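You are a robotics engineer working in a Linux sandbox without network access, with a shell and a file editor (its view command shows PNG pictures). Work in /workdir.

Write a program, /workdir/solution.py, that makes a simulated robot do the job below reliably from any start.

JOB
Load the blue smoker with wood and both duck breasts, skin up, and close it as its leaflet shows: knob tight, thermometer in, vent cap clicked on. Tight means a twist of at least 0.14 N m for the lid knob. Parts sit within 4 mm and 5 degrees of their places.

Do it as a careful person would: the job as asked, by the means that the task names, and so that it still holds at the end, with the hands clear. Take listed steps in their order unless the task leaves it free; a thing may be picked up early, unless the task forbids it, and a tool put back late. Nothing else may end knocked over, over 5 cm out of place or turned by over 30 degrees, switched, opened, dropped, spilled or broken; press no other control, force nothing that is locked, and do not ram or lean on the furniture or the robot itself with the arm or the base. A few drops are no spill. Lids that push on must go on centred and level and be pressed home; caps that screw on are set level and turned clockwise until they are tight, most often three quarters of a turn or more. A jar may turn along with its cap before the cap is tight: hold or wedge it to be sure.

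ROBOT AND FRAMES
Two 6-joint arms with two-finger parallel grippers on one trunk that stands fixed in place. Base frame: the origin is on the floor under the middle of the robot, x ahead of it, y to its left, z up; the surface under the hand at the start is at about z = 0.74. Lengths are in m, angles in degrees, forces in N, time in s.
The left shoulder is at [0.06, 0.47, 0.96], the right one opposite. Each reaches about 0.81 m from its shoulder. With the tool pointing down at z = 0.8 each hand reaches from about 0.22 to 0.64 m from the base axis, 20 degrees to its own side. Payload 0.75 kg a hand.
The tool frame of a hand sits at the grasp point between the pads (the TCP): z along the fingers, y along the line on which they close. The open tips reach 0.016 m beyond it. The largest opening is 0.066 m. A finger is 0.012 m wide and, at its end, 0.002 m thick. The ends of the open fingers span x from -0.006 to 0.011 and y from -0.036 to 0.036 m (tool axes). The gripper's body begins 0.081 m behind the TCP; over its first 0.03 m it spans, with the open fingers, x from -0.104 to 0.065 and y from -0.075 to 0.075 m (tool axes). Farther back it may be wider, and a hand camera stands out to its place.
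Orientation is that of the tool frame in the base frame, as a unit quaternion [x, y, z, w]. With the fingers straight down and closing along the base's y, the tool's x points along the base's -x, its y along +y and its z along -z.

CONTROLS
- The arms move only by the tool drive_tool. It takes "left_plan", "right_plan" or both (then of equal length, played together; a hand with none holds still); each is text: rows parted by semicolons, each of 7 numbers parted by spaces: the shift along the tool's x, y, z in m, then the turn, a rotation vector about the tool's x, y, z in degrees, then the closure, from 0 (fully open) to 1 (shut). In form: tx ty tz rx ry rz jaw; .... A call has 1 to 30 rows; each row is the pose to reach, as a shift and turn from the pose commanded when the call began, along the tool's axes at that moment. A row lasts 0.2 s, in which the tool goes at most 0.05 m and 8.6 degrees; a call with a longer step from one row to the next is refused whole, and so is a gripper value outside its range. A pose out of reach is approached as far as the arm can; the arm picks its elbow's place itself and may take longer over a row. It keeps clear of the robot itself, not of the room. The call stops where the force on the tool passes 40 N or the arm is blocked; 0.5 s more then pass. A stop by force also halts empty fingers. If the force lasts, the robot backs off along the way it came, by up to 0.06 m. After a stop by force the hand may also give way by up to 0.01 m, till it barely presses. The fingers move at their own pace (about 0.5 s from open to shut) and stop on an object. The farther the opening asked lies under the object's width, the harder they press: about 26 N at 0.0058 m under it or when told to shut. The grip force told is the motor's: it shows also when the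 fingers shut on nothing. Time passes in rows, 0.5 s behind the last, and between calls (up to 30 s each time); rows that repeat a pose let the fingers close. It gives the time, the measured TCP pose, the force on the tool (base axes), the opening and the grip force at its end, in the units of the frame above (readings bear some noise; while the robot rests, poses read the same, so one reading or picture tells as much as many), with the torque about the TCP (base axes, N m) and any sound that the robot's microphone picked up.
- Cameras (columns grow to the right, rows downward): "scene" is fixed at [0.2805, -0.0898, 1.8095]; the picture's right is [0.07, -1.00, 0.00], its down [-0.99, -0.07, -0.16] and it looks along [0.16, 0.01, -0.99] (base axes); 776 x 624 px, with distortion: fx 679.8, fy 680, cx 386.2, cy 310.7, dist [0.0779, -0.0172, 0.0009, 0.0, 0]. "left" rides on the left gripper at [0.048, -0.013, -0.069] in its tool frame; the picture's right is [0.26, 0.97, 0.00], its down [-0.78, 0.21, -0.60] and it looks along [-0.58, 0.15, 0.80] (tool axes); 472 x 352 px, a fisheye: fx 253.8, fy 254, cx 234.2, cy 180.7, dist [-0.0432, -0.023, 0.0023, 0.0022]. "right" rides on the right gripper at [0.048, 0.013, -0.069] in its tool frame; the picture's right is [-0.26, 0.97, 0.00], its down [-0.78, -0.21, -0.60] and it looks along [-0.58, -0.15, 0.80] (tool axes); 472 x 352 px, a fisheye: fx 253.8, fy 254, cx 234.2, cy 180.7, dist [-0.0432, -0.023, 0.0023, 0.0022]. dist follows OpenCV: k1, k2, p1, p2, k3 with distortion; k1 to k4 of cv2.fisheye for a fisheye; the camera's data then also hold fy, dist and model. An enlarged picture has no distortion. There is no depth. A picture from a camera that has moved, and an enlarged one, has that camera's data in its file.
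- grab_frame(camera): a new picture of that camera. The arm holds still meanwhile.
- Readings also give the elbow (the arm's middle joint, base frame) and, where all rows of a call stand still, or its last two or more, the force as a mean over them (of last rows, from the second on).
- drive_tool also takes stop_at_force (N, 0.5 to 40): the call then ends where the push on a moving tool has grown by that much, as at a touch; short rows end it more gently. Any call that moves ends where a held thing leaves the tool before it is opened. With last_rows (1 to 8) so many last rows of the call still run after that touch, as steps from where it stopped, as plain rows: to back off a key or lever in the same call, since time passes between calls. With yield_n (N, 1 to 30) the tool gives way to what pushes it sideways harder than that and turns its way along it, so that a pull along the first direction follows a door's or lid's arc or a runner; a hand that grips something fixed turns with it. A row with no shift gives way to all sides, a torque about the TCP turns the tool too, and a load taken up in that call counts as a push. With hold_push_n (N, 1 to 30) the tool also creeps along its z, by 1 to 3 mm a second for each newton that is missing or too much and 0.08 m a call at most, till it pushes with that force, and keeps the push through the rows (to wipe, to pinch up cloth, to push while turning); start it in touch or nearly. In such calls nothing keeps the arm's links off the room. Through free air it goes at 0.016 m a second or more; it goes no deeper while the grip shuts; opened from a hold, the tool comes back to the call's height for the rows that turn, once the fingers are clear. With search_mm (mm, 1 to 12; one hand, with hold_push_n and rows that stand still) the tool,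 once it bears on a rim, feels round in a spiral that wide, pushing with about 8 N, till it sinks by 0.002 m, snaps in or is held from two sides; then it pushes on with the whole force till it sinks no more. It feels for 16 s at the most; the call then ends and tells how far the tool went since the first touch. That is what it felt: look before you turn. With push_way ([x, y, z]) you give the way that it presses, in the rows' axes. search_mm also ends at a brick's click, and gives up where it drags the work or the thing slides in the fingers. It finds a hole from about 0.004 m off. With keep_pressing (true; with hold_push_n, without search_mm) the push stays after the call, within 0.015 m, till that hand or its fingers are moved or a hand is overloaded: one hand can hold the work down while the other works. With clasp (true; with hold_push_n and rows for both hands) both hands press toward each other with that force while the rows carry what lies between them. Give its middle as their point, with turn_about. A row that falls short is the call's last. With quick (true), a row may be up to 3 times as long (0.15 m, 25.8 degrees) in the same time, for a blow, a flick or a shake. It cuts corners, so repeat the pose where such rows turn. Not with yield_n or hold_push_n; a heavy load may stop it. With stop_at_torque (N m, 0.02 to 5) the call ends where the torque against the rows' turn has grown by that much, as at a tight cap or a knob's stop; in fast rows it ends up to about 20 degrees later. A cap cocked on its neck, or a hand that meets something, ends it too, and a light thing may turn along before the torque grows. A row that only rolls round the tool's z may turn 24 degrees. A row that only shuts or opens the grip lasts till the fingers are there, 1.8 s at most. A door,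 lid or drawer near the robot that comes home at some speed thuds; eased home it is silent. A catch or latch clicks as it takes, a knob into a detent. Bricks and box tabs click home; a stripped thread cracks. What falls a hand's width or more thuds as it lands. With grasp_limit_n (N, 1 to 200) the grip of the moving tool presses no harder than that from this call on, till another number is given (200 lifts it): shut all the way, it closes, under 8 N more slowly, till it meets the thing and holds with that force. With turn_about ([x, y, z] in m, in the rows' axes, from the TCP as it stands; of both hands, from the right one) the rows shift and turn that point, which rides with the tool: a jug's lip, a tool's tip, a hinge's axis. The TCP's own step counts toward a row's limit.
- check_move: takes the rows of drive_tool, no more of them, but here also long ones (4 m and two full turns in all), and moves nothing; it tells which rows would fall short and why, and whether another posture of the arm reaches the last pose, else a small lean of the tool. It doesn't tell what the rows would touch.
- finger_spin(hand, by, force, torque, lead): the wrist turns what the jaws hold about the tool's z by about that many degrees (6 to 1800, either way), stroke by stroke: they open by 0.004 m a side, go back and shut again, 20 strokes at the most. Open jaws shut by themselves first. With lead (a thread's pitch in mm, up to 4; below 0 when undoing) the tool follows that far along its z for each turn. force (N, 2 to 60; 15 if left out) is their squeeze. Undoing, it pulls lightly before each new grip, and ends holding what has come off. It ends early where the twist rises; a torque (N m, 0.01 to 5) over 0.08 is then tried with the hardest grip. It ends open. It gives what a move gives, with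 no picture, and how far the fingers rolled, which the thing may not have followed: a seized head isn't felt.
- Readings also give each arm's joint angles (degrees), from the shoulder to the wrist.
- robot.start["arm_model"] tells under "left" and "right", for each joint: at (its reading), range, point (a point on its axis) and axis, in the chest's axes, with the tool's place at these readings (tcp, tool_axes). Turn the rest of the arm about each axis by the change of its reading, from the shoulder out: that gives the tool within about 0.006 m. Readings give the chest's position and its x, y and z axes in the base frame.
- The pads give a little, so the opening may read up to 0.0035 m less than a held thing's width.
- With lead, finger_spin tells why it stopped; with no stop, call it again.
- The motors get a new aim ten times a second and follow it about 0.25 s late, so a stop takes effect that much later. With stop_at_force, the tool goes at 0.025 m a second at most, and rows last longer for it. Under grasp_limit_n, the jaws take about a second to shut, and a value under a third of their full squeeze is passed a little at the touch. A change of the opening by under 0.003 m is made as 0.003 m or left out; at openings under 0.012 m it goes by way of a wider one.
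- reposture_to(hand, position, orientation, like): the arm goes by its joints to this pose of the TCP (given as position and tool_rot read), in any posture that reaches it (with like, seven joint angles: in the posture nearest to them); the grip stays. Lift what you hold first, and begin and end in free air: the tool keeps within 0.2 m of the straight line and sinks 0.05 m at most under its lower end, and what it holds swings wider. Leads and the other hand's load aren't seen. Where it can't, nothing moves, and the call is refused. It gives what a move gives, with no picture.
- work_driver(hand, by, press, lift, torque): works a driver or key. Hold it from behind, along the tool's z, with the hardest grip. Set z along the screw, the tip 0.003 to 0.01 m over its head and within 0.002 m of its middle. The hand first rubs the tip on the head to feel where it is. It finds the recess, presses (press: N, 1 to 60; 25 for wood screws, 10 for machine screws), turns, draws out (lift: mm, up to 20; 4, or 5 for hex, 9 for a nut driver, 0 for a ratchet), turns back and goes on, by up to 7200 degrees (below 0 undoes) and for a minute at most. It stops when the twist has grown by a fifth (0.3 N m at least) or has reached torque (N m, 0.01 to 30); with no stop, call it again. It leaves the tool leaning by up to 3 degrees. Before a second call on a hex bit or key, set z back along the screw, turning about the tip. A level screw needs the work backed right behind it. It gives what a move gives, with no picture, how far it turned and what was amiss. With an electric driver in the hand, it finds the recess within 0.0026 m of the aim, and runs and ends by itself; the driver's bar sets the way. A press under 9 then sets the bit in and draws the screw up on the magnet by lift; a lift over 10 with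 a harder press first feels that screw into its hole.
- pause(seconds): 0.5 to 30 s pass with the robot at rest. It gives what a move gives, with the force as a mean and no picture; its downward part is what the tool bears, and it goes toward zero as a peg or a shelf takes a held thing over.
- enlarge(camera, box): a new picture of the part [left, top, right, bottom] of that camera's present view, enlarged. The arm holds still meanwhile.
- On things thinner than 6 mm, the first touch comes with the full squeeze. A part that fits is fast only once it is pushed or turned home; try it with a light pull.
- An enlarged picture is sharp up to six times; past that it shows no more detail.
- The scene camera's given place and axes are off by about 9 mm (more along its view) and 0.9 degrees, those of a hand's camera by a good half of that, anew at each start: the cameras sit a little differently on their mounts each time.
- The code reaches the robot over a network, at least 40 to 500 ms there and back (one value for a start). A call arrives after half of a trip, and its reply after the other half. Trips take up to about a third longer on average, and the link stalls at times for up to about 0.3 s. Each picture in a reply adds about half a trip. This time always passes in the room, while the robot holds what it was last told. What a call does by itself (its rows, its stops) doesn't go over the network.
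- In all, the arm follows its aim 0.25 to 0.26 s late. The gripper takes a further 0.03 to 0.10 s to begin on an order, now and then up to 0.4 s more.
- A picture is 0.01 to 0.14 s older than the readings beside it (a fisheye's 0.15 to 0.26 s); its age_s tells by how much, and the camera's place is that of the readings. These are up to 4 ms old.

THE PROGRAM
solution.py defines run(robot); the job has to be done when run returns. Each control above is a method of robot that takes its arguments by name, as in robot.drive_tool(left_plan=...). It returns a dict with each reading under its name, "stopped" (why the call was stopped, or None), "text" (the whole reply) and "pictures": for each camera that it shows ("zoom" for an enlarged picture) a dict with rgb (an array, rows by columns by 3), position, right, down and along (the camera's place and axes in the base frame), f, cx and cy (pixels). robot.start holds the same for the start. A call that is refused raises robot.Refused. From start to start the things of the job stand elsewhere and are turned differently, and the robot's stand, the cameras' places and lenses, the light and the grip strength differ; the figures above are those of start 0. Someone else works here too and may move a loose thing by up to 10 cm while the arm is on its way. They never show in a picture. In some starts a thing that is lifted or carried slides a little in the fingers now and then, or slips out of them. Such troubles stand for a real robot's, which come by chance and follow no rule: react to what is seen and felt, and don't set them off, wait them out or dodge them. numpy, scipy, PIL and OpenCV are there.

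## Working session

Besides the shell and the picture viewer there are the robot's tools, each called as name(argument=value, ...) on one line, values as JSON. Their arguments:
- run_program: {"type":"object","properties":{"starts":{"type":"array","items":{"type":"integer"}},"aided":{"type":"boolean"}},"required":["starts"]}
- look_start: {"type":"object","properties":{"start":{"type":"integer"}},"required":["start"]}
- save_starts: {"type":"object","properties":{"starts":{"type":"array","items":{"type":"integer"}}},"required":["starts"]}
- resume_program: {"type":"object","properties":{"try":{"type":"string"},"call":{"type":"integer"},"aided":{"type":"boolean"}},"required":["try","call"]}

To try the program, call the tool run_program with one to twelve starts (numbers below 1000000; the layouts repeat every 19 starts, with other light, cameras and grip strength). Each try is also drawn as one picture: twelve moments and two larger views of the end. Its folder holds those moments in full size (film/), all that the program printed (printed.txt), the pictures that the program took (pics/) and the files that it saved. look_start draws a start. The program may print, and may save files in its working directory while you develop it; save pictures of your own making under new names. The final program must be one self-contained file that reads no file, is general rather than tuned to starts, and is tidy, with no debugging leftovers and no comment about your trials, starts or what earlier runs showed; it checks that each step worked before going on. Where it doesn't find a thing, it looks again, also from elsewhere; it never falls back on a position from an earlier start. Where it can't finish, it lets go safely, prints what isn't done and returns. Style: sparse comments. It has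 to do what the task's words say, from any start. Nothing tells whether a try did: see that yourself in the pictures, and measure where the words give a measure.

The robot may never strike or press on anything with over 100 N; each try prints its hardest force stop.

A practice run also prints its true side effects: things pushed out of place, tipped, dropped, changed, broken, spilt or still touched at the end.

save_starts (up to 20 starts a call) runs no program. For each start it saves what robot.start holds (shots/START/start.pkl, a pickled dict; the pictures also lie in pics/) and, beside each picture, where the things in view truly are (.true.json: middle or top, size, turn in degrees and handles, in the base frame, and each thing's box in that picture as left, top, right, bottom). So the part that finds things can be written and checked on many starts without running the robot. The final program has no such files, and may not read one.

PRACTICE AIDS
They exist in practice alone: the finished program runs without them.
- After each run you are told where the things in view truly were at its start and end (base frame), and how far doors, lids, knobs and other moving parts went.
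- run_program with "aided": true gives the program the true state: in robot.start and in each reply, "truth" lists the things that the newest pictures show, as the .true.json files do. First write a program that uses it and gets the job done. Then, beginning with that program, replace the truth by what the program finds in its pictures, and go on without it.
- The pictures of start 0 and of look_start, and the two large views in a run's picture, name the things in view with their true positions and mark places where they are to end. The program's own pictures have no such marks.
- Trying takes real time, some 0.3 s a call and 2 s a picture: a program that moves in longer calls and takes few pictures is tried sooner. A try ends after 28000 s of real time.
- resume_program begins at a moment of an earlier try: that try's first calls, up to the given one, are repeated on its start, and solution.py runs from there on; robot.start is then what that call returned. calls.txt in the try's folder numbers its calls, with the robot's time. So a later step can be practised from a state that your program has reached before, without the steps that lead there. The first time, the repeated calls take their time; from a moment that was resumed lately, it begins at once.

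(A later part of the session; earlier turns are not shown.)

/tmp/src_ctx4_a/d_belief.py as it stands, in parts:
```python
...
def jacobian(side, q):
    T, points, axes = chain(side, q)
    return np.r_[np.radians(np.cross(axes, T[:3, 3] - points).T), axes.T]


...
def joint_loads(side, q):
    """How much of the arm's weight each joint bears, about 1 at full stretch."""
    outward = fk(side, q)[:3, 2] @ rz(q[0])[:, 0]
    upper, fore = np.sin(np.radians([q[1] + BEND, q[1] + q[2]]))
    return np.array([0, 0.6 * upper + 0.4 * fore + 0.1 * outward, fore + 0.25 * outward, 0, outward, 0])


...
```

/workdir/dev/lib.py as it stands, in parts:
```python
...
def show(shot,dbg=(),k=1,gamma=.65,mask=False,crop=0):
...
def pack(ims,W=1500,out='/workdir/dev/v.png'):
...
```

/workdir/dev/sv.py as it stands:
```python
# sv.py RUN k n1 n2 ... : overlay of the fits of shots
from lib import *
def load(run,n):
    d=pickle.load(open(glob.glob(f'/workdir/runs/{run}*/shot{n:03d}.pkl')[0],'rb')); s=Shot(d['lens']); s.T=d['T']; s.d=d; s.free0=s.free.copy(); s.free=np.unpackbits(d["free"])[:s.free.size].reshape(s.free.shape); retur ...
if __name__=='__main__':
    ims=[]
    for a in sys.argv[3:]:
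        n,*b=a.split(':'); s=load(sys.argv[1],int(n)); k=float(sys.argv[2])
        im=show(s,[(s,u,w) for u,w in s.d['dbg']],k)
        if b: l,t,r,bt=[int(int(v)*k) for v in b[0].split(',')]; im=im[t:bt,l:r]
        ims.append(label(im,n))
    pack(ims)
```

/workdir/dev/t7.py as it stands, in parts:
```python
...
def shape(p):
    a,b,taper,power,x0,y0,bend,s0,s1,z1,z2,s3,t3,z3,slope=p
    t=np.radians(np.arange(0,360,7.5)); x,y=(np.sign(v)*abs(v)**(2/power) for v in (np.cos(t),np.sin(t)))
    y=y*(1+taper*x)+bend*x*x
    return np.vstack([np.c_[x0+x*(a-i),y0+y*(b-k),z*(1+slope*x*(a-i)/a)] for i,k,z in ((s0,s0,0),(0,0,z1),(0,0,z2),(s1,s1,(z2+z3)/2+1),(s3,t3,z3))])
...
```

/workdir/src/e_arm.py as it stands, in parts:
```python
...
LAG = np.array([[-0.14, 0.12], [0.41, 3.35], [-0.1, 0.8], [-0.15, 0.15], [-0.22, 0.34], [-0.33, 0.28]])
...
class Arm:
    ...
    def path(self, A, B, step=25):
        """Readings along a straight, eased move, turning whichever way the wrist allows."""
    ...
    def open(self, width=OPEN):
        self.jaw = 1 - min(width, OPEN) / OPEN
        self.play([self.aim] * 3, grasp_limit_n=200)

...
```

View /workdir/runs/030_start24/film.png

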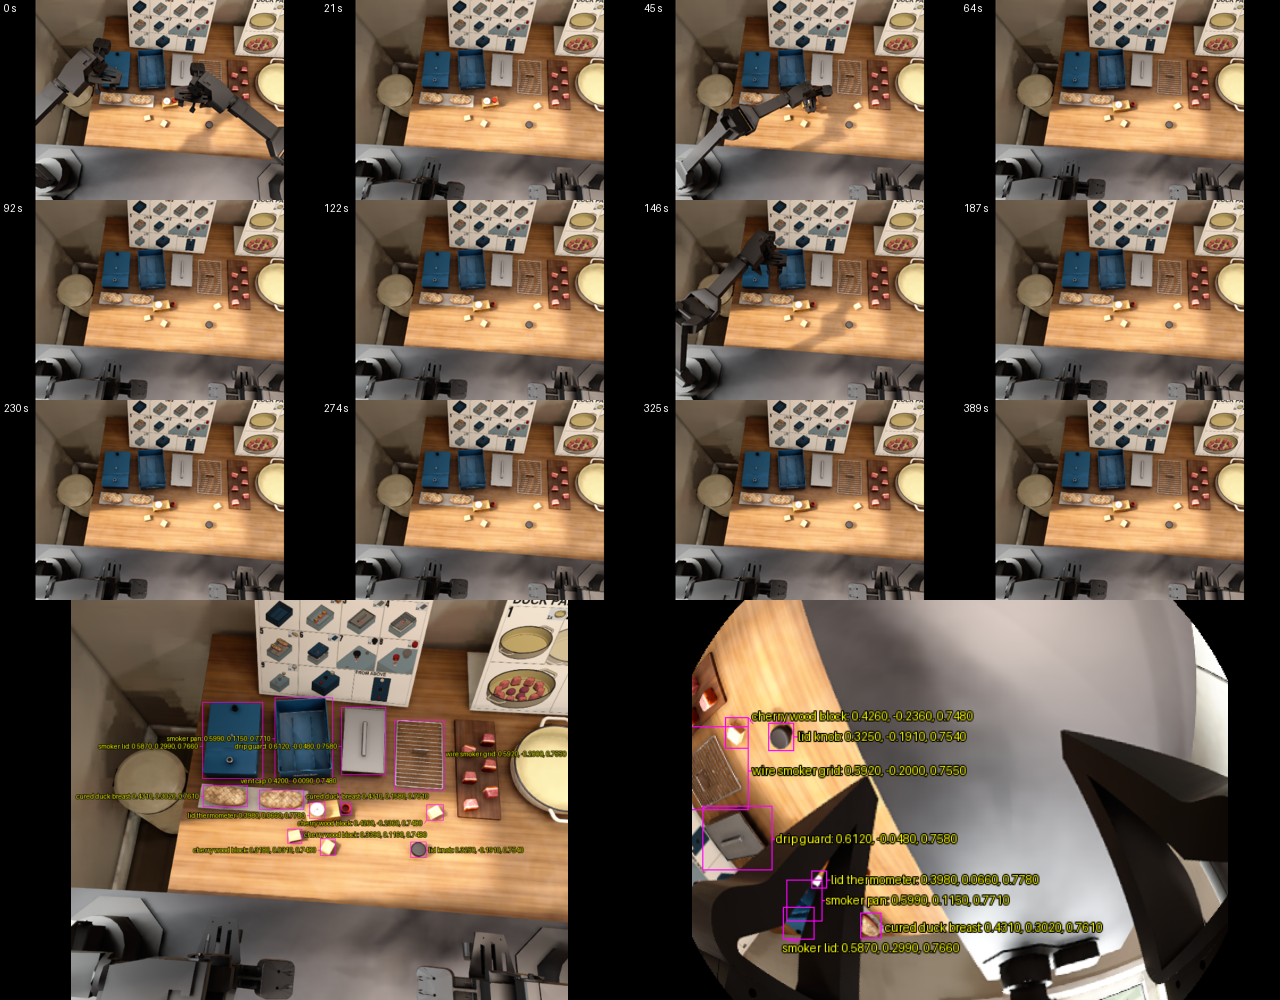

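```bash
cd /workdir && awk '$1>=40 && $1<=56' runs/030_start24/trace.txt | grep -E "FIND|zoom|SURVEY|fit (stand|cap|therm)" | sed -E 's/ +/ /g' | cut -c1-170 | head; awk '$1>=338 && $1<=346' runs/030_start40/trace.txt | grep -E "play|AUDIT|look|fit guard" | sed -E 's/ +/ /g' | cut -c1-150;  awk '$1>=378 && $1<=441' runs/030_start40/trace.txt | grep -E "AUDIT|look|fit guard|lowered|FIND|limit" | sed -E 's/ +/ /g' | cut -c1-135
```

```text
41 SURVEY #19
41 FIND stand None []
44 FIND stand None []
48 FIND stand None []
52 FIND stand None []
56 FIND stand None []
338 play left 3 dev [-0.1 -0.7 0.1 0.1 0.6 -0.1] F [-2.1 3.4 17.3] w 32.0 {} 
339 play left 3 dev [ 0. -1. 0.1 -0. 0.5 0.2] F [ 1.3 0.1 22.4] w 32.4 {} 
340 play left 4 dev [ 0.2 -1.3 0.1 -0.2 0.5 0.5] F [-3. 7.5 24.3] w 32.4 {} 
341 look left #110 at [320.6 173. 787.8] q [ -45.5 25. 114.2 -10.2 36.6 -131.3]
341 fit guard ok 0.73 67 [ 0.2 0.2 -0.4 0. 0. -0.1] sd [0.6 1.1 0.7 0.3 0.3 0.3]
341 AUDIT guard vs world err [-1.3 -5.3 0.6] yaw -0.3 tilt est 0.1 true 0 
342 play left 5 dev [ 0.1 -1.3 0. 0.1 0.1 -0.1] F [-4.3 6.6 22.8] w 11.2 {'grasp_limit_n': 200} 
343 play left 8 dev [-0. 2.4 0.9 0. -0.3 -0.2] F [ -0.4 1.2 -11.3] w 11.2 {} 
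344 look left #111 at [319.7 172.8 807.9] q [ -45.7 22.1 113.9 -9.3 39.7 -132.9]
344 fit guard ok 0.71 50 [-1.5 0. 0.7 -0.6 -1.1 -0.6] sd [0.7 1.3 1.3 2.1 1.5 1.5]
345 play left 12 dev [ 0. 7.6 4.4 -0.6 -9.4 0.8] F [ 1.9 -2.3 0.2] w 0.0 {} stopped in row 6 (left hand): the held thing left the tool; the commanded 
346 play left 5 dev [-0. 1.8 0.3 -0. -0. 0. ] F [ 0.9 -2.3 0.4] w 0.0 {'grasp_limit_n': 200} 
379 look left #123 at [296.2 -28.1 801. ] q [-65.3 48.5 65.1 1.1 62.4 109.9]
379 fit guard BAD 0.29 21 [-0.1 -0.1 -0.1 -0.1 0. 0. ] sd [0.5 0.4 0.5 0.6 0.6 0.3]
379 fit guard ok 0.32 26 [-0.2 -0.3 0.1 0.2 -0.1 -0. ] sd [4. 0.5 4. 0.8 6. 0.6]
379 AUDIT guard vs pan err [-2. 1.1 -1.5] yaw -0.4 tilt est 0.4 true 2 true rel [ 1. -0. 13.5] yaw 1.0
380 fit guard ok 0.91 48 [ 0.5 -0.7 -0.1 -0.1 -0.2 0.9] sd [1.9 2. 1.8 0.8 0.7 0.6]
380 AUDIT guard vs pan err [-2.2 1.1 -1.5] yaw -0.1 tilt est 0.3 true 2 true rel [ 1. -0. 13.5] yaw 1.0
384 look left #125 at [299. -28. 797.6] q [-65.2 48.9 65.1 1.4 62. 110.8]
384 fit guard ok 0.33 25 [-0.1 -0.1 -0.2 -0.1 0.2 0. ] sd [0.5 0.4 0.6 0.6 0.7 0.4]
384 fit guard ok 0.44 33 [ 0.2 -0.1 2.4 0.1 -1.4 0.1] sd [4. 0.5 4. 0.8 6. 0.6]
384 AUDIT guard vs pan err [-2.7 1.5 -0.9] yaw 0.2 tilt est 0.3 true 2 true rel [1. 3. 9.5] yaw 0.0
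385 fit guard ok 0.89 50 [ 0.1 -0.2 -0. 0.1 -0. 0.1] sd [0.5 0.6 1.7 0.6 0.5 0.3]
385 AUDIT guard vs pan err [-2.7 1.4 -0.9] yaw 0.3 tilt est 0.2 true 2 true rel [1. 3. 9.5] yaw 0.0
386 lowered to 3.8 miss [-0.6 1. -0.4 0.5 0.1 -0.1]
387 lowered to 0.7 miss [-0.6 1. -1.6 0.5 0.1 0. ]
388 lowered to -2.5 miss [-0.3 2. -3.6 0.6 0.1 0.1]
389 look left #127 at [298.7 -30. 793.4] q [-65.3 49.4 65.1 1.5 61.1 111. ]
389 fit guard ok 0.4 30 [-0.1 -0.3 -0.3 -0.1 0. 0. ] sd [0.5 0.4 0.5 0.6 0.6 0.3]
389 fit guard ok 0.8 61 [-1.1 -0.9 1. -0.3 -0.7 -0.3] sd [4. 0.5 4. 0.7 6. 0.6]
389 AUDIT guard vs pan err [-3.9 0.8 -0.1] yaw -0.4 tilt est 1.2 true 1 true rel [3. 3. 5.5] yaw 0.0
390 fit guard ok 0.66 31 [ 1. 0. 0.6 -0.1 0.2 -0.2] sd [0.6 0.6 1.8 0.5 0.4 0.3]
390 AUDIT guard vs pan err [-3.2 0.9 0.1] yaw -0.5 tilt est 1.2 true 1 true rel [3. 3. 5.5] yaw 0.0
395 play left 3 dev [-0. 1.6 0.3 0. -0. 0.1] F [ 0.9 -1.3 -2.5] w 19.2 {'grasp_limit_n': 200} 
397 look left #129 at [299.9 -26.9 842.9] q [-65. 45. 63.4 1.1 67.6 111.4]
397 fit guard ok 0.57 58 [-0.7 -0.5 0.3 -0. -0. -0.6] sd [2.1 2. 0.6 0.3 0.3 2. ]
397 fit guard ok 0.84 82 [ 0.8 -0.8 2.3 -0.1 -0.1 0.5] sd [5. 5. 2.1 0.6 0.6 4.5]
397 AUDIT guard vs pan err [-2.4 0.2 -0.2] yaw 0.5 tilt est 0.1 true 0 true rel [0. 3. 3.5] yaw 0.0
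402 fit guard ok 0.94 156 [ 1.2 0.7 -2.1 -0.2 -0. -0.6] sd [2.9 2.8 1.7 0.3 0.2 1.6]
402 AUDIT guard vs pan err [ 0.1 0.4 -0.2] yaw -0.2 tilt est 0.1 true 0 true rel [0. 3. 3.5] yaw 0.0
404 play right 3 dev [ 0.1 0.4 0.7 -0. -0. -0.1] F [ -6.2 -10.6 -0.2] w 66.0 {'grasp_limit_n': 200} 
405 look right #133 at [308.9 -29.2 914.8] q [59.8 32.9 69.6 1.9 77.4 57.3]
405 fit guard BAD 0.37 49 [ 0.3 -0.1 0.2 -0. -0.1 0.1] sd [0.7 0.6 0.8 0.3 0.3 0.3]
407 look right #134 at [308.1 -30. 842.5] q [59.8 37.7 75.9 2.4 66.3 57. ]
407 fit guard ok 0.49 49 [ 0.4 -1.5 0.5 0.1 -0.1 0. ] sd [0.7 0.7 0.6 0.3 0.3 0.5]
407 fit guard ok 0.91 79 [-1.6 -1.5 3.1 -0.2 0.2 0.1] sd [4.6 4.6 2.1 0.6 0.6 4.1]
409 look right #135 at [306.9 -29.9 809.6] q [60. 40.7 76.7 2. 63. 57.3]
409 fit guard ok 0.89 71 [-0.2 0.2 -0.5 -0. 0.1 -0. ] sd [1.3 0.7 0.7 0.4 0.4 0.5]
415 look right #136 at [306.9 -30.9 787.7] q [59.8 42.5 78.1 2.5 59.4 57.3]
415 fit guard ok 0.87 66 [ 0.3 0.2 -0.6 0. 0. -0.1] sd [1.1 0.6 0.6 0.3 0.4 0.3]
415 AUDIT guard vs world err [-2.1 0.2 -0.2] yaw 0.3 tilt est 0.1 true 0 
416 play right 5 dev [-0. 0.6 -0.1 0.2 0.3 -0.4] F [ -8.6 -12.4 2.5] w 11.2 {'grasp_limit_n': 200} 
418 look right #137 at [304.4 -35.5 798.6] q [59.8 41.6 77.5 2.5 62.6 57.3]
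418 fit guard ok 0.43 24 [ 0.1 0.8 0.1 0.6 -0.9 -1.6] sd [1.3 0.7 1.3 1.5 2.1 1.5]
418 fit guard ok 0.66 36 [-0.7 1.4 -0.1 0.8 -1.3 -0.6] sd [4.2 0.7 4.2 1.6 6.3 1.6]
421 look right #138 at [304.6 -31.1 860. ] q [59.7 37.1 73.2 3.2 71.7 56.2]
421 fit guard BAD 0.12 6 [ 0.1 -0. 0. 0.1 0. 0. ] sd [2.9 0.5 0.7 0.6 1. 0.6]
421 fit guard BAD 0.12 8 [ 0.1 -0. -0.5 -0. 4.1 0.2] sd [4.9 0.6 4.1 0.8 6.1 0.8]
421 AUDIT guard vs pan err [ 5.4 -0.1 7.6] yaw 1.1 tilt est 0.2 true 22 true rel [-0. -6. 68.5] yaw -1.0
422 fit guard BAD 0.33 6 [-5.1 -0.2 0.6 -0.5 -1.3 0. ] sd [3.1 1.3 1.8 0.7 1. 0.6]
423 play right 5 dev [ 0.3 0.4 0.9 -0.2 -0.4 0.3] F [ -7.8 -14.6 -1.1] w 11.2 {'grasp_limit_n': 200} 
425 look right #140 at [306.3 -31.1 884.7] q [59.5 35.2 71.5 3.3 74.8 56.3]
425 fit guard BAD 0.12 6 [-0.1 -0.1 0.1 0. 0. -0. ] sd [2.9 0.5 0.8 0.7 1.1 0.6]
425 fit guard BAD 0.13 6 [ 0. -0.1 -0.5 0. 3.3 0. ] sd [5. 0.6 4.1 0.8 6.1 0.8]
435 play right 3 dev [-0.1 0.4 0.3 -0.2 0.2 0. ] F [-3.1 -7.7 3.3] w 19.2 {'grasp_limit_n': 200} 
439 FIND guard pan [(0.64, array([312., -14.])), (0.25, array([240., 14.])), (0.24, array([318., -82.])), (0.21, array([192., -50.]))]
440 fit guard ok 0.78 71 [-3.8 -1.6 0.1 0. 0. -1.6] sd [7.7 7.7 1.7 0.2 0.2 3.3]
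```

```bash
cd /workdir/dev && python3 sv.py 030_start40 0.9 111 123 127 137 138 140 && mv v.png v1.png && python3 - <<'EOF'
from sv import *
a=cv2.imread('v1.png')
s=load('030_start24',18); b=show(s,[(s,u,w) for u,w in s.d['dbg']],.9)
f=cv2.imread('/workdir/runs/030_start24/film/11_389s.png'); print(f.shape,a.shape)
h,w=f.shape[:2]; c=cv2.resize(f[int(h*.44):int(h*.6),int(w*.4):int(w*.62)],None,fx=3.2,fy=3.2,interpolation=cv2.INTER_CUBIC)
pack([a[...,::-1],b,c[...,::-1]])
EOF
```

```text
(400, 640, 3) (642, 1287, 3)
```

View /workdir/dev/v.png

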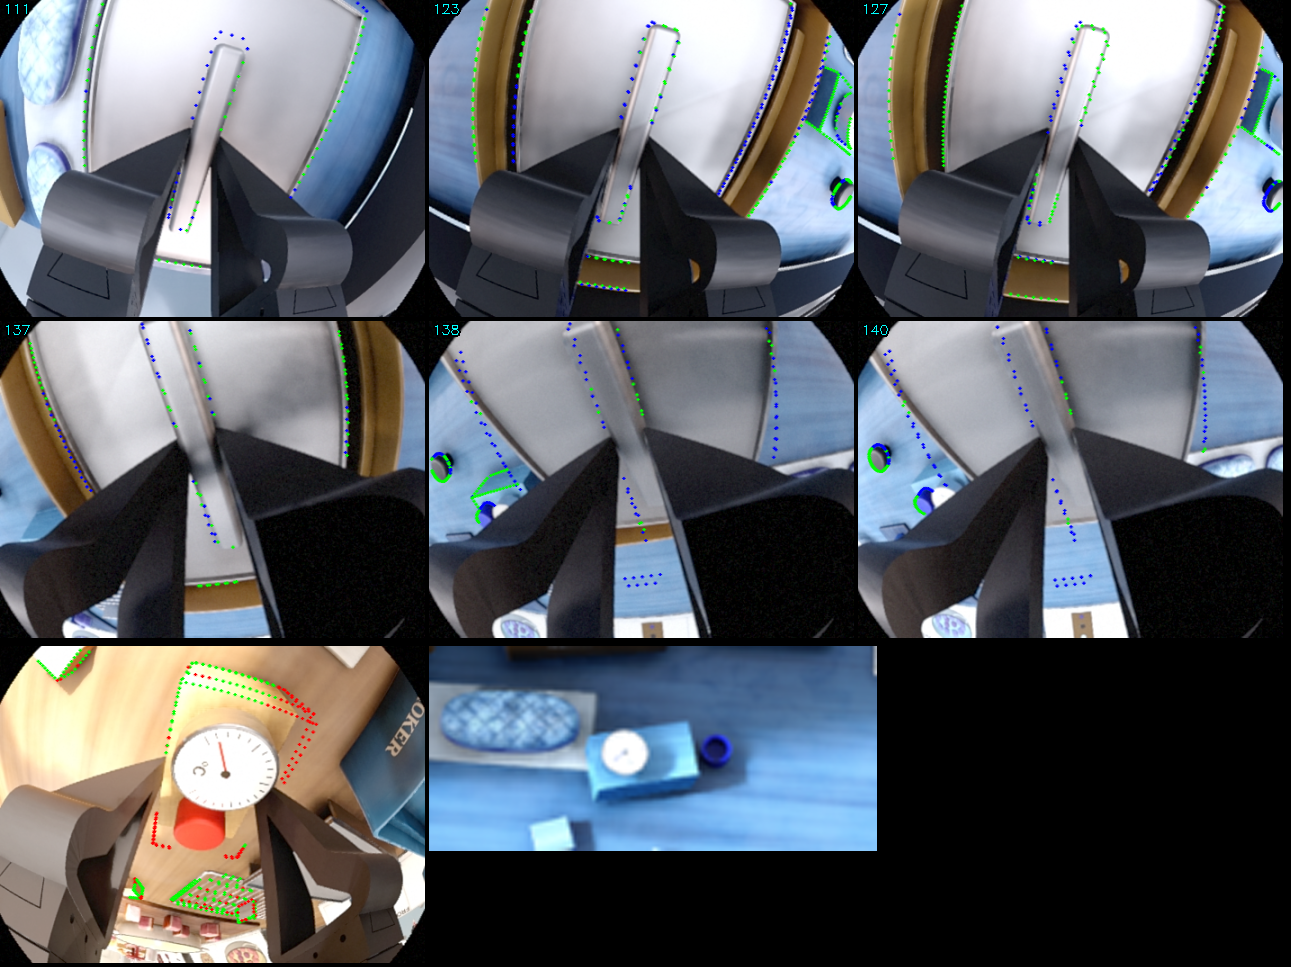

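```bash
cd /workdir && awk '$1>=416 && $1<=421' runs/030_start40/trace.txt | grep -E "play|miss" | sed -E 's/ +/ /g' | cut -c1-150; cd dev; cat > m4.py <<'EOF'
from lib import *
np.set_printoptions(precision=2)
rows={}
for f in sorted(glob.glob('/workdir/runs/02[89]*/moves.pkl')+glob.glob('/workdir/runs/03*/moves.pkl')):
    fh=open(f,'rb')
    while True:
        try: side,before,path,aims,q,way,asked,learn,held=pickle.load(fh)
        except EOFError: break
        if not learn or held=='pan': continue
        sc=np.ones(6); sc[1:3]=np.maximum(.2,joint_loads(side,q)[1:3]); tq=np.degrees(np.array([0,0,-1.])@jacobian(side,q)[:3])/1000
        for j in (1,2):
            if asked[j] and abs(path[-1]-before)[j]>1: rows.setdefault((held or '-',j,way[j]),[]).append(((q-aims[-1])[j]-LAG[j,way[j]]*sc[j])/tq[j])
for h in sorted({k[0] for k in rows}): print(h,[(j,w,len(rows[h,j,w]),round(float(np.median(rows[h,j,w])),2)) for j in (1,2) for w in (0,1) if (h,j,w) in rows])
EOF
python3 m4.py; cat lib.py
```

```text
416 play right 5 dev [-0. 0.6 -0.1 0.2 0.3 -0.4] F [ -8.6 -12.4 2.5] w 11.2 {'grasp_limit_n': 200} 
417 play right 8 dev [-0.1 3.7 0.9 0.2 -0.4 -0.4] F [ -1.4 -1.7 -15.8] w 11.6 {} 
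417 miss [ -1.6 -3.4 -10.7 -1. 0.6 -0. ] q [-0. 1.1 0.2 0. -0.2 0. ] way [1 1 1 0 0 0]
419 play right 9 dev [-0.1 3. 0.8 0.2 -0.2 -0.3] F [ -1.2 -2.5 -10.2] w 11.2 {} 
419 miss [ 0.9 0.4 3.3 0.3 -0.2 -0. ] q [-0.1 -0.3 -0.1 -0. 0.1 -0. ] way [1 1 1 0 0 0]
420 play right 4 dev [ 0.3 0.4 1. -0.2 -0.4 0.3] F [-10.7 -16.7 -1.8] w 11.2 {} 
420 miss [-1.1 0. -1.1 -0.1 -0. 0.1] q [ 0.1 0. 0.2 -0. -0.2 0.1] way [1 0 1 0 0 1]
- [(1, 0, 285, -0.08), (1, 1, 166, -0.05), (2, 0, 148, 0.02), (2, 1, 134, 0.14)]
block [(1, 0, 83, -0.03), (1, 1, 103, 0.12), (2, 0, 50, 0.21), (2, 1, 65, 0.1)]
cap [(1, 0, 1, -0.04), (1, 1, 4, 0.06), (2, 1, 3, 0.15)]
duck [(1, 0, 9, 0.23), (1, 1, 9, 0.65), (2, 0, 3, -0.25), (2, 1, 8, 0.12)]
grid [(1, 0, 3, 0.02), (1, 1, 5, -0.0), (2, 0, 3, 0.29), (2, 1, 3, 0.63)]
guard [(1, 0, 24, 0.28), (1, 1, 27, 0.59), (2, 0, 18, -0.37), (2, 1, 18, 0.51)]
knob [(1, 0, 2, -0.06), (1, 1, 4, 0.77), (2, 0, 1, 0.6), (2, 1, 4, 0.0)]
lid [(1, 0, 1, 0.94), (1, 1, 6, 1.34), (2, 0, 5, 0.15), (2, 1, 3, 0.36)]
stand [(1, 0, 7, 0.21), (1, 1, 14, 0.52), (2, 0, 5, 0.19), (2, 1, 1, 0.16)]
thermometer [(1, 0, 2, -0.45), (1, 1, 4, 0.04), (2, 0, 1, 1.0), (2, 1, 5, 1.48)]
import glob,pickle,sys,json
DBG=[]
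for _f in sorted(glob.glob('/workdir/src/[a-y]_*.py')): exec(compile(open(_f).read(),_f,'exec'))
np.set_printoptions(precision=2,suppress=True,linewidth=170)
NAMES={'smoker pan':'pan','cherry wood block':'block','drip guard':'guard','wire smoker grid':'grid','cured duck breast':'duck','smoker lid':'lid','lid thermometer':'thermometer','lid knob':'knob','vent cap':'cap','thermometer stand':'stand','narrow meat board':'board'}
def tpose(t): return flat(t['centre'][0]*1000,t['centre'][1]*1000,t['yaw'],t['foot_top_z'][0]*1000)
def readT(r,h): return pose(np.array(r[h+'_position'])*1000,Rotation.from_quat(r[h+'_tool_rot']).as_matrix())
def readq(r,h):
    side=1 if h=='left' else -1
    q=np.array(r[h+'_joint angles'])[[0,1,3,4,5,6]]*[-side,1,1,-side,1,-side]
    J=jacobian(side,q)/.04; e=between(fk(side,q),readT(r,h))/.04
    return q+np.linalg.solve(J.T@J+np.eye(6)/.035**2,J.T@e)
def show(shot,dbg=(),k=1,gamma=.65,mask=False,crop=0):
    im=(255*(shot.lens['rgb'][:,:,::-1]/255)**gamma).astype('u1')
    if mask: im[shot.free==0]=im[shot.free==0]//2+np.array([60,0,60],'u1')
    im=cv2.resize(im,None,fx=k,fy=k,interpolation=cv2.INTER_CUBIC if k>1 else cv2.INTER_AREA); U=[]
    for s,u,w in dbg:
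        if s is not shot: continue
        U.append(u)
        for x,a in zip(u,w): cv2.circle(im,(int((x[0]+.5)*k*8-4),int((x[1]+.5)*k*8-4)),8,(0,255,0) if a>.3 else (0,0,255),-1,cv2.LINE_AA,3)
    if crop and U:
        U=np.vstack(U)*k; lo=np.maximum(0,U.min(0)-crop).astype(int); hi=(U.max(0)+crop).astype(int); im=im[lo[1]:hi[1],lo[0]:hi[0]]
    return im
def pack(ims,W=1500,out='/workdir/dev/v.png'):
    rows=[];cur=[]
    for i in ims:
        if cur and sum(x.shape[1]+4 for x in cur)+i.shape[1]>W: rows.append(cur);cur=[]
        cur.append(i)
    rows.append(cur); o=[]
    for r in rows:
        H=max(x.shape[0] for x in r); o.append(np.hstack([np.pad(x,((0,H+4-x.shape[0]),(0,4),(0,0))) for x in r]))
    W=max(m.shape[1] for m in o); cv2.imwrite(out,np.vstack([np.pad(m,((0,0),(0,W-m.shape[1]),(0,0))) for m in o]))
def label(im,t):
    im=np.ascontiguousarray(im); cv2.putText(im,t,(3,13),0,.45,(0,0,0),3); cv2.putText(im,t,(3,13),0,.45,(0,255,255),1); return im
exec(open('/workdir/dev/devpre.py').read())
VERB=[0]
def trace(*a):
    if VERB[0]: print(*a)
def keep(shot): pass
World.focus=None
class R: pass
def start_world(st,cls=None):
    r=R(); r.start=pickle.load(open(f'/workdir/shots/{st}/start.pkl','rb')); return (cls or World)(r)
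```

```bash
cd /workdir; ls; wc -l src/*; cat dev/build.sh; cat dev/rep.sh
```

```text
dev
pics
runs
shots
solution.py
src
start0
  157 src/a_geometry.py
  123 src/b_camera.py
  182 src/c_models.py
  120 src/d_belief.py
  210 src/e_arm.py
  187 src/f_world.py
  248 src/g_survey.py
  117 src/h_plan.py
  217 src/i_hands.py
  266 src/k_job.py
    4 src/z_run.py
 1831 total
#!/bin/bash
# build.sh [dev main [RUN CALL]]  -> solution.py ; without argument the final file
cd /workdir
if [ -n "$1" ]; then cat src/[a-y]_*.py dev/devpre.py dev/$1 > solution.py; if [ -n "$2" ]; then echo "RESUME=('$2',$3)" >> solution.py; else echo "RESUME=None" >> solution.py; fi; else cat src/[a-z]_*.py | grep -v '# DEV$' > solution.py; fi
python3 -c "import ast;ast.parse(open('/workdir/solution.py').read())" && wc -l solution.py
#!/bin/bash
# rep.sh RUNDIRPREFIX : short report
for d in /workdir/runs/$1*; do echo "== $d"; grep -E "GRASP|REST|INSPECT|!!!|END|STROKE|twist|stopped" $d/trace.txt | sed -E 's/([0-9]\.[0-9])[0-9]+/\1/g; s/ +/ /g' | cut -c1-${2:-110}; done
```

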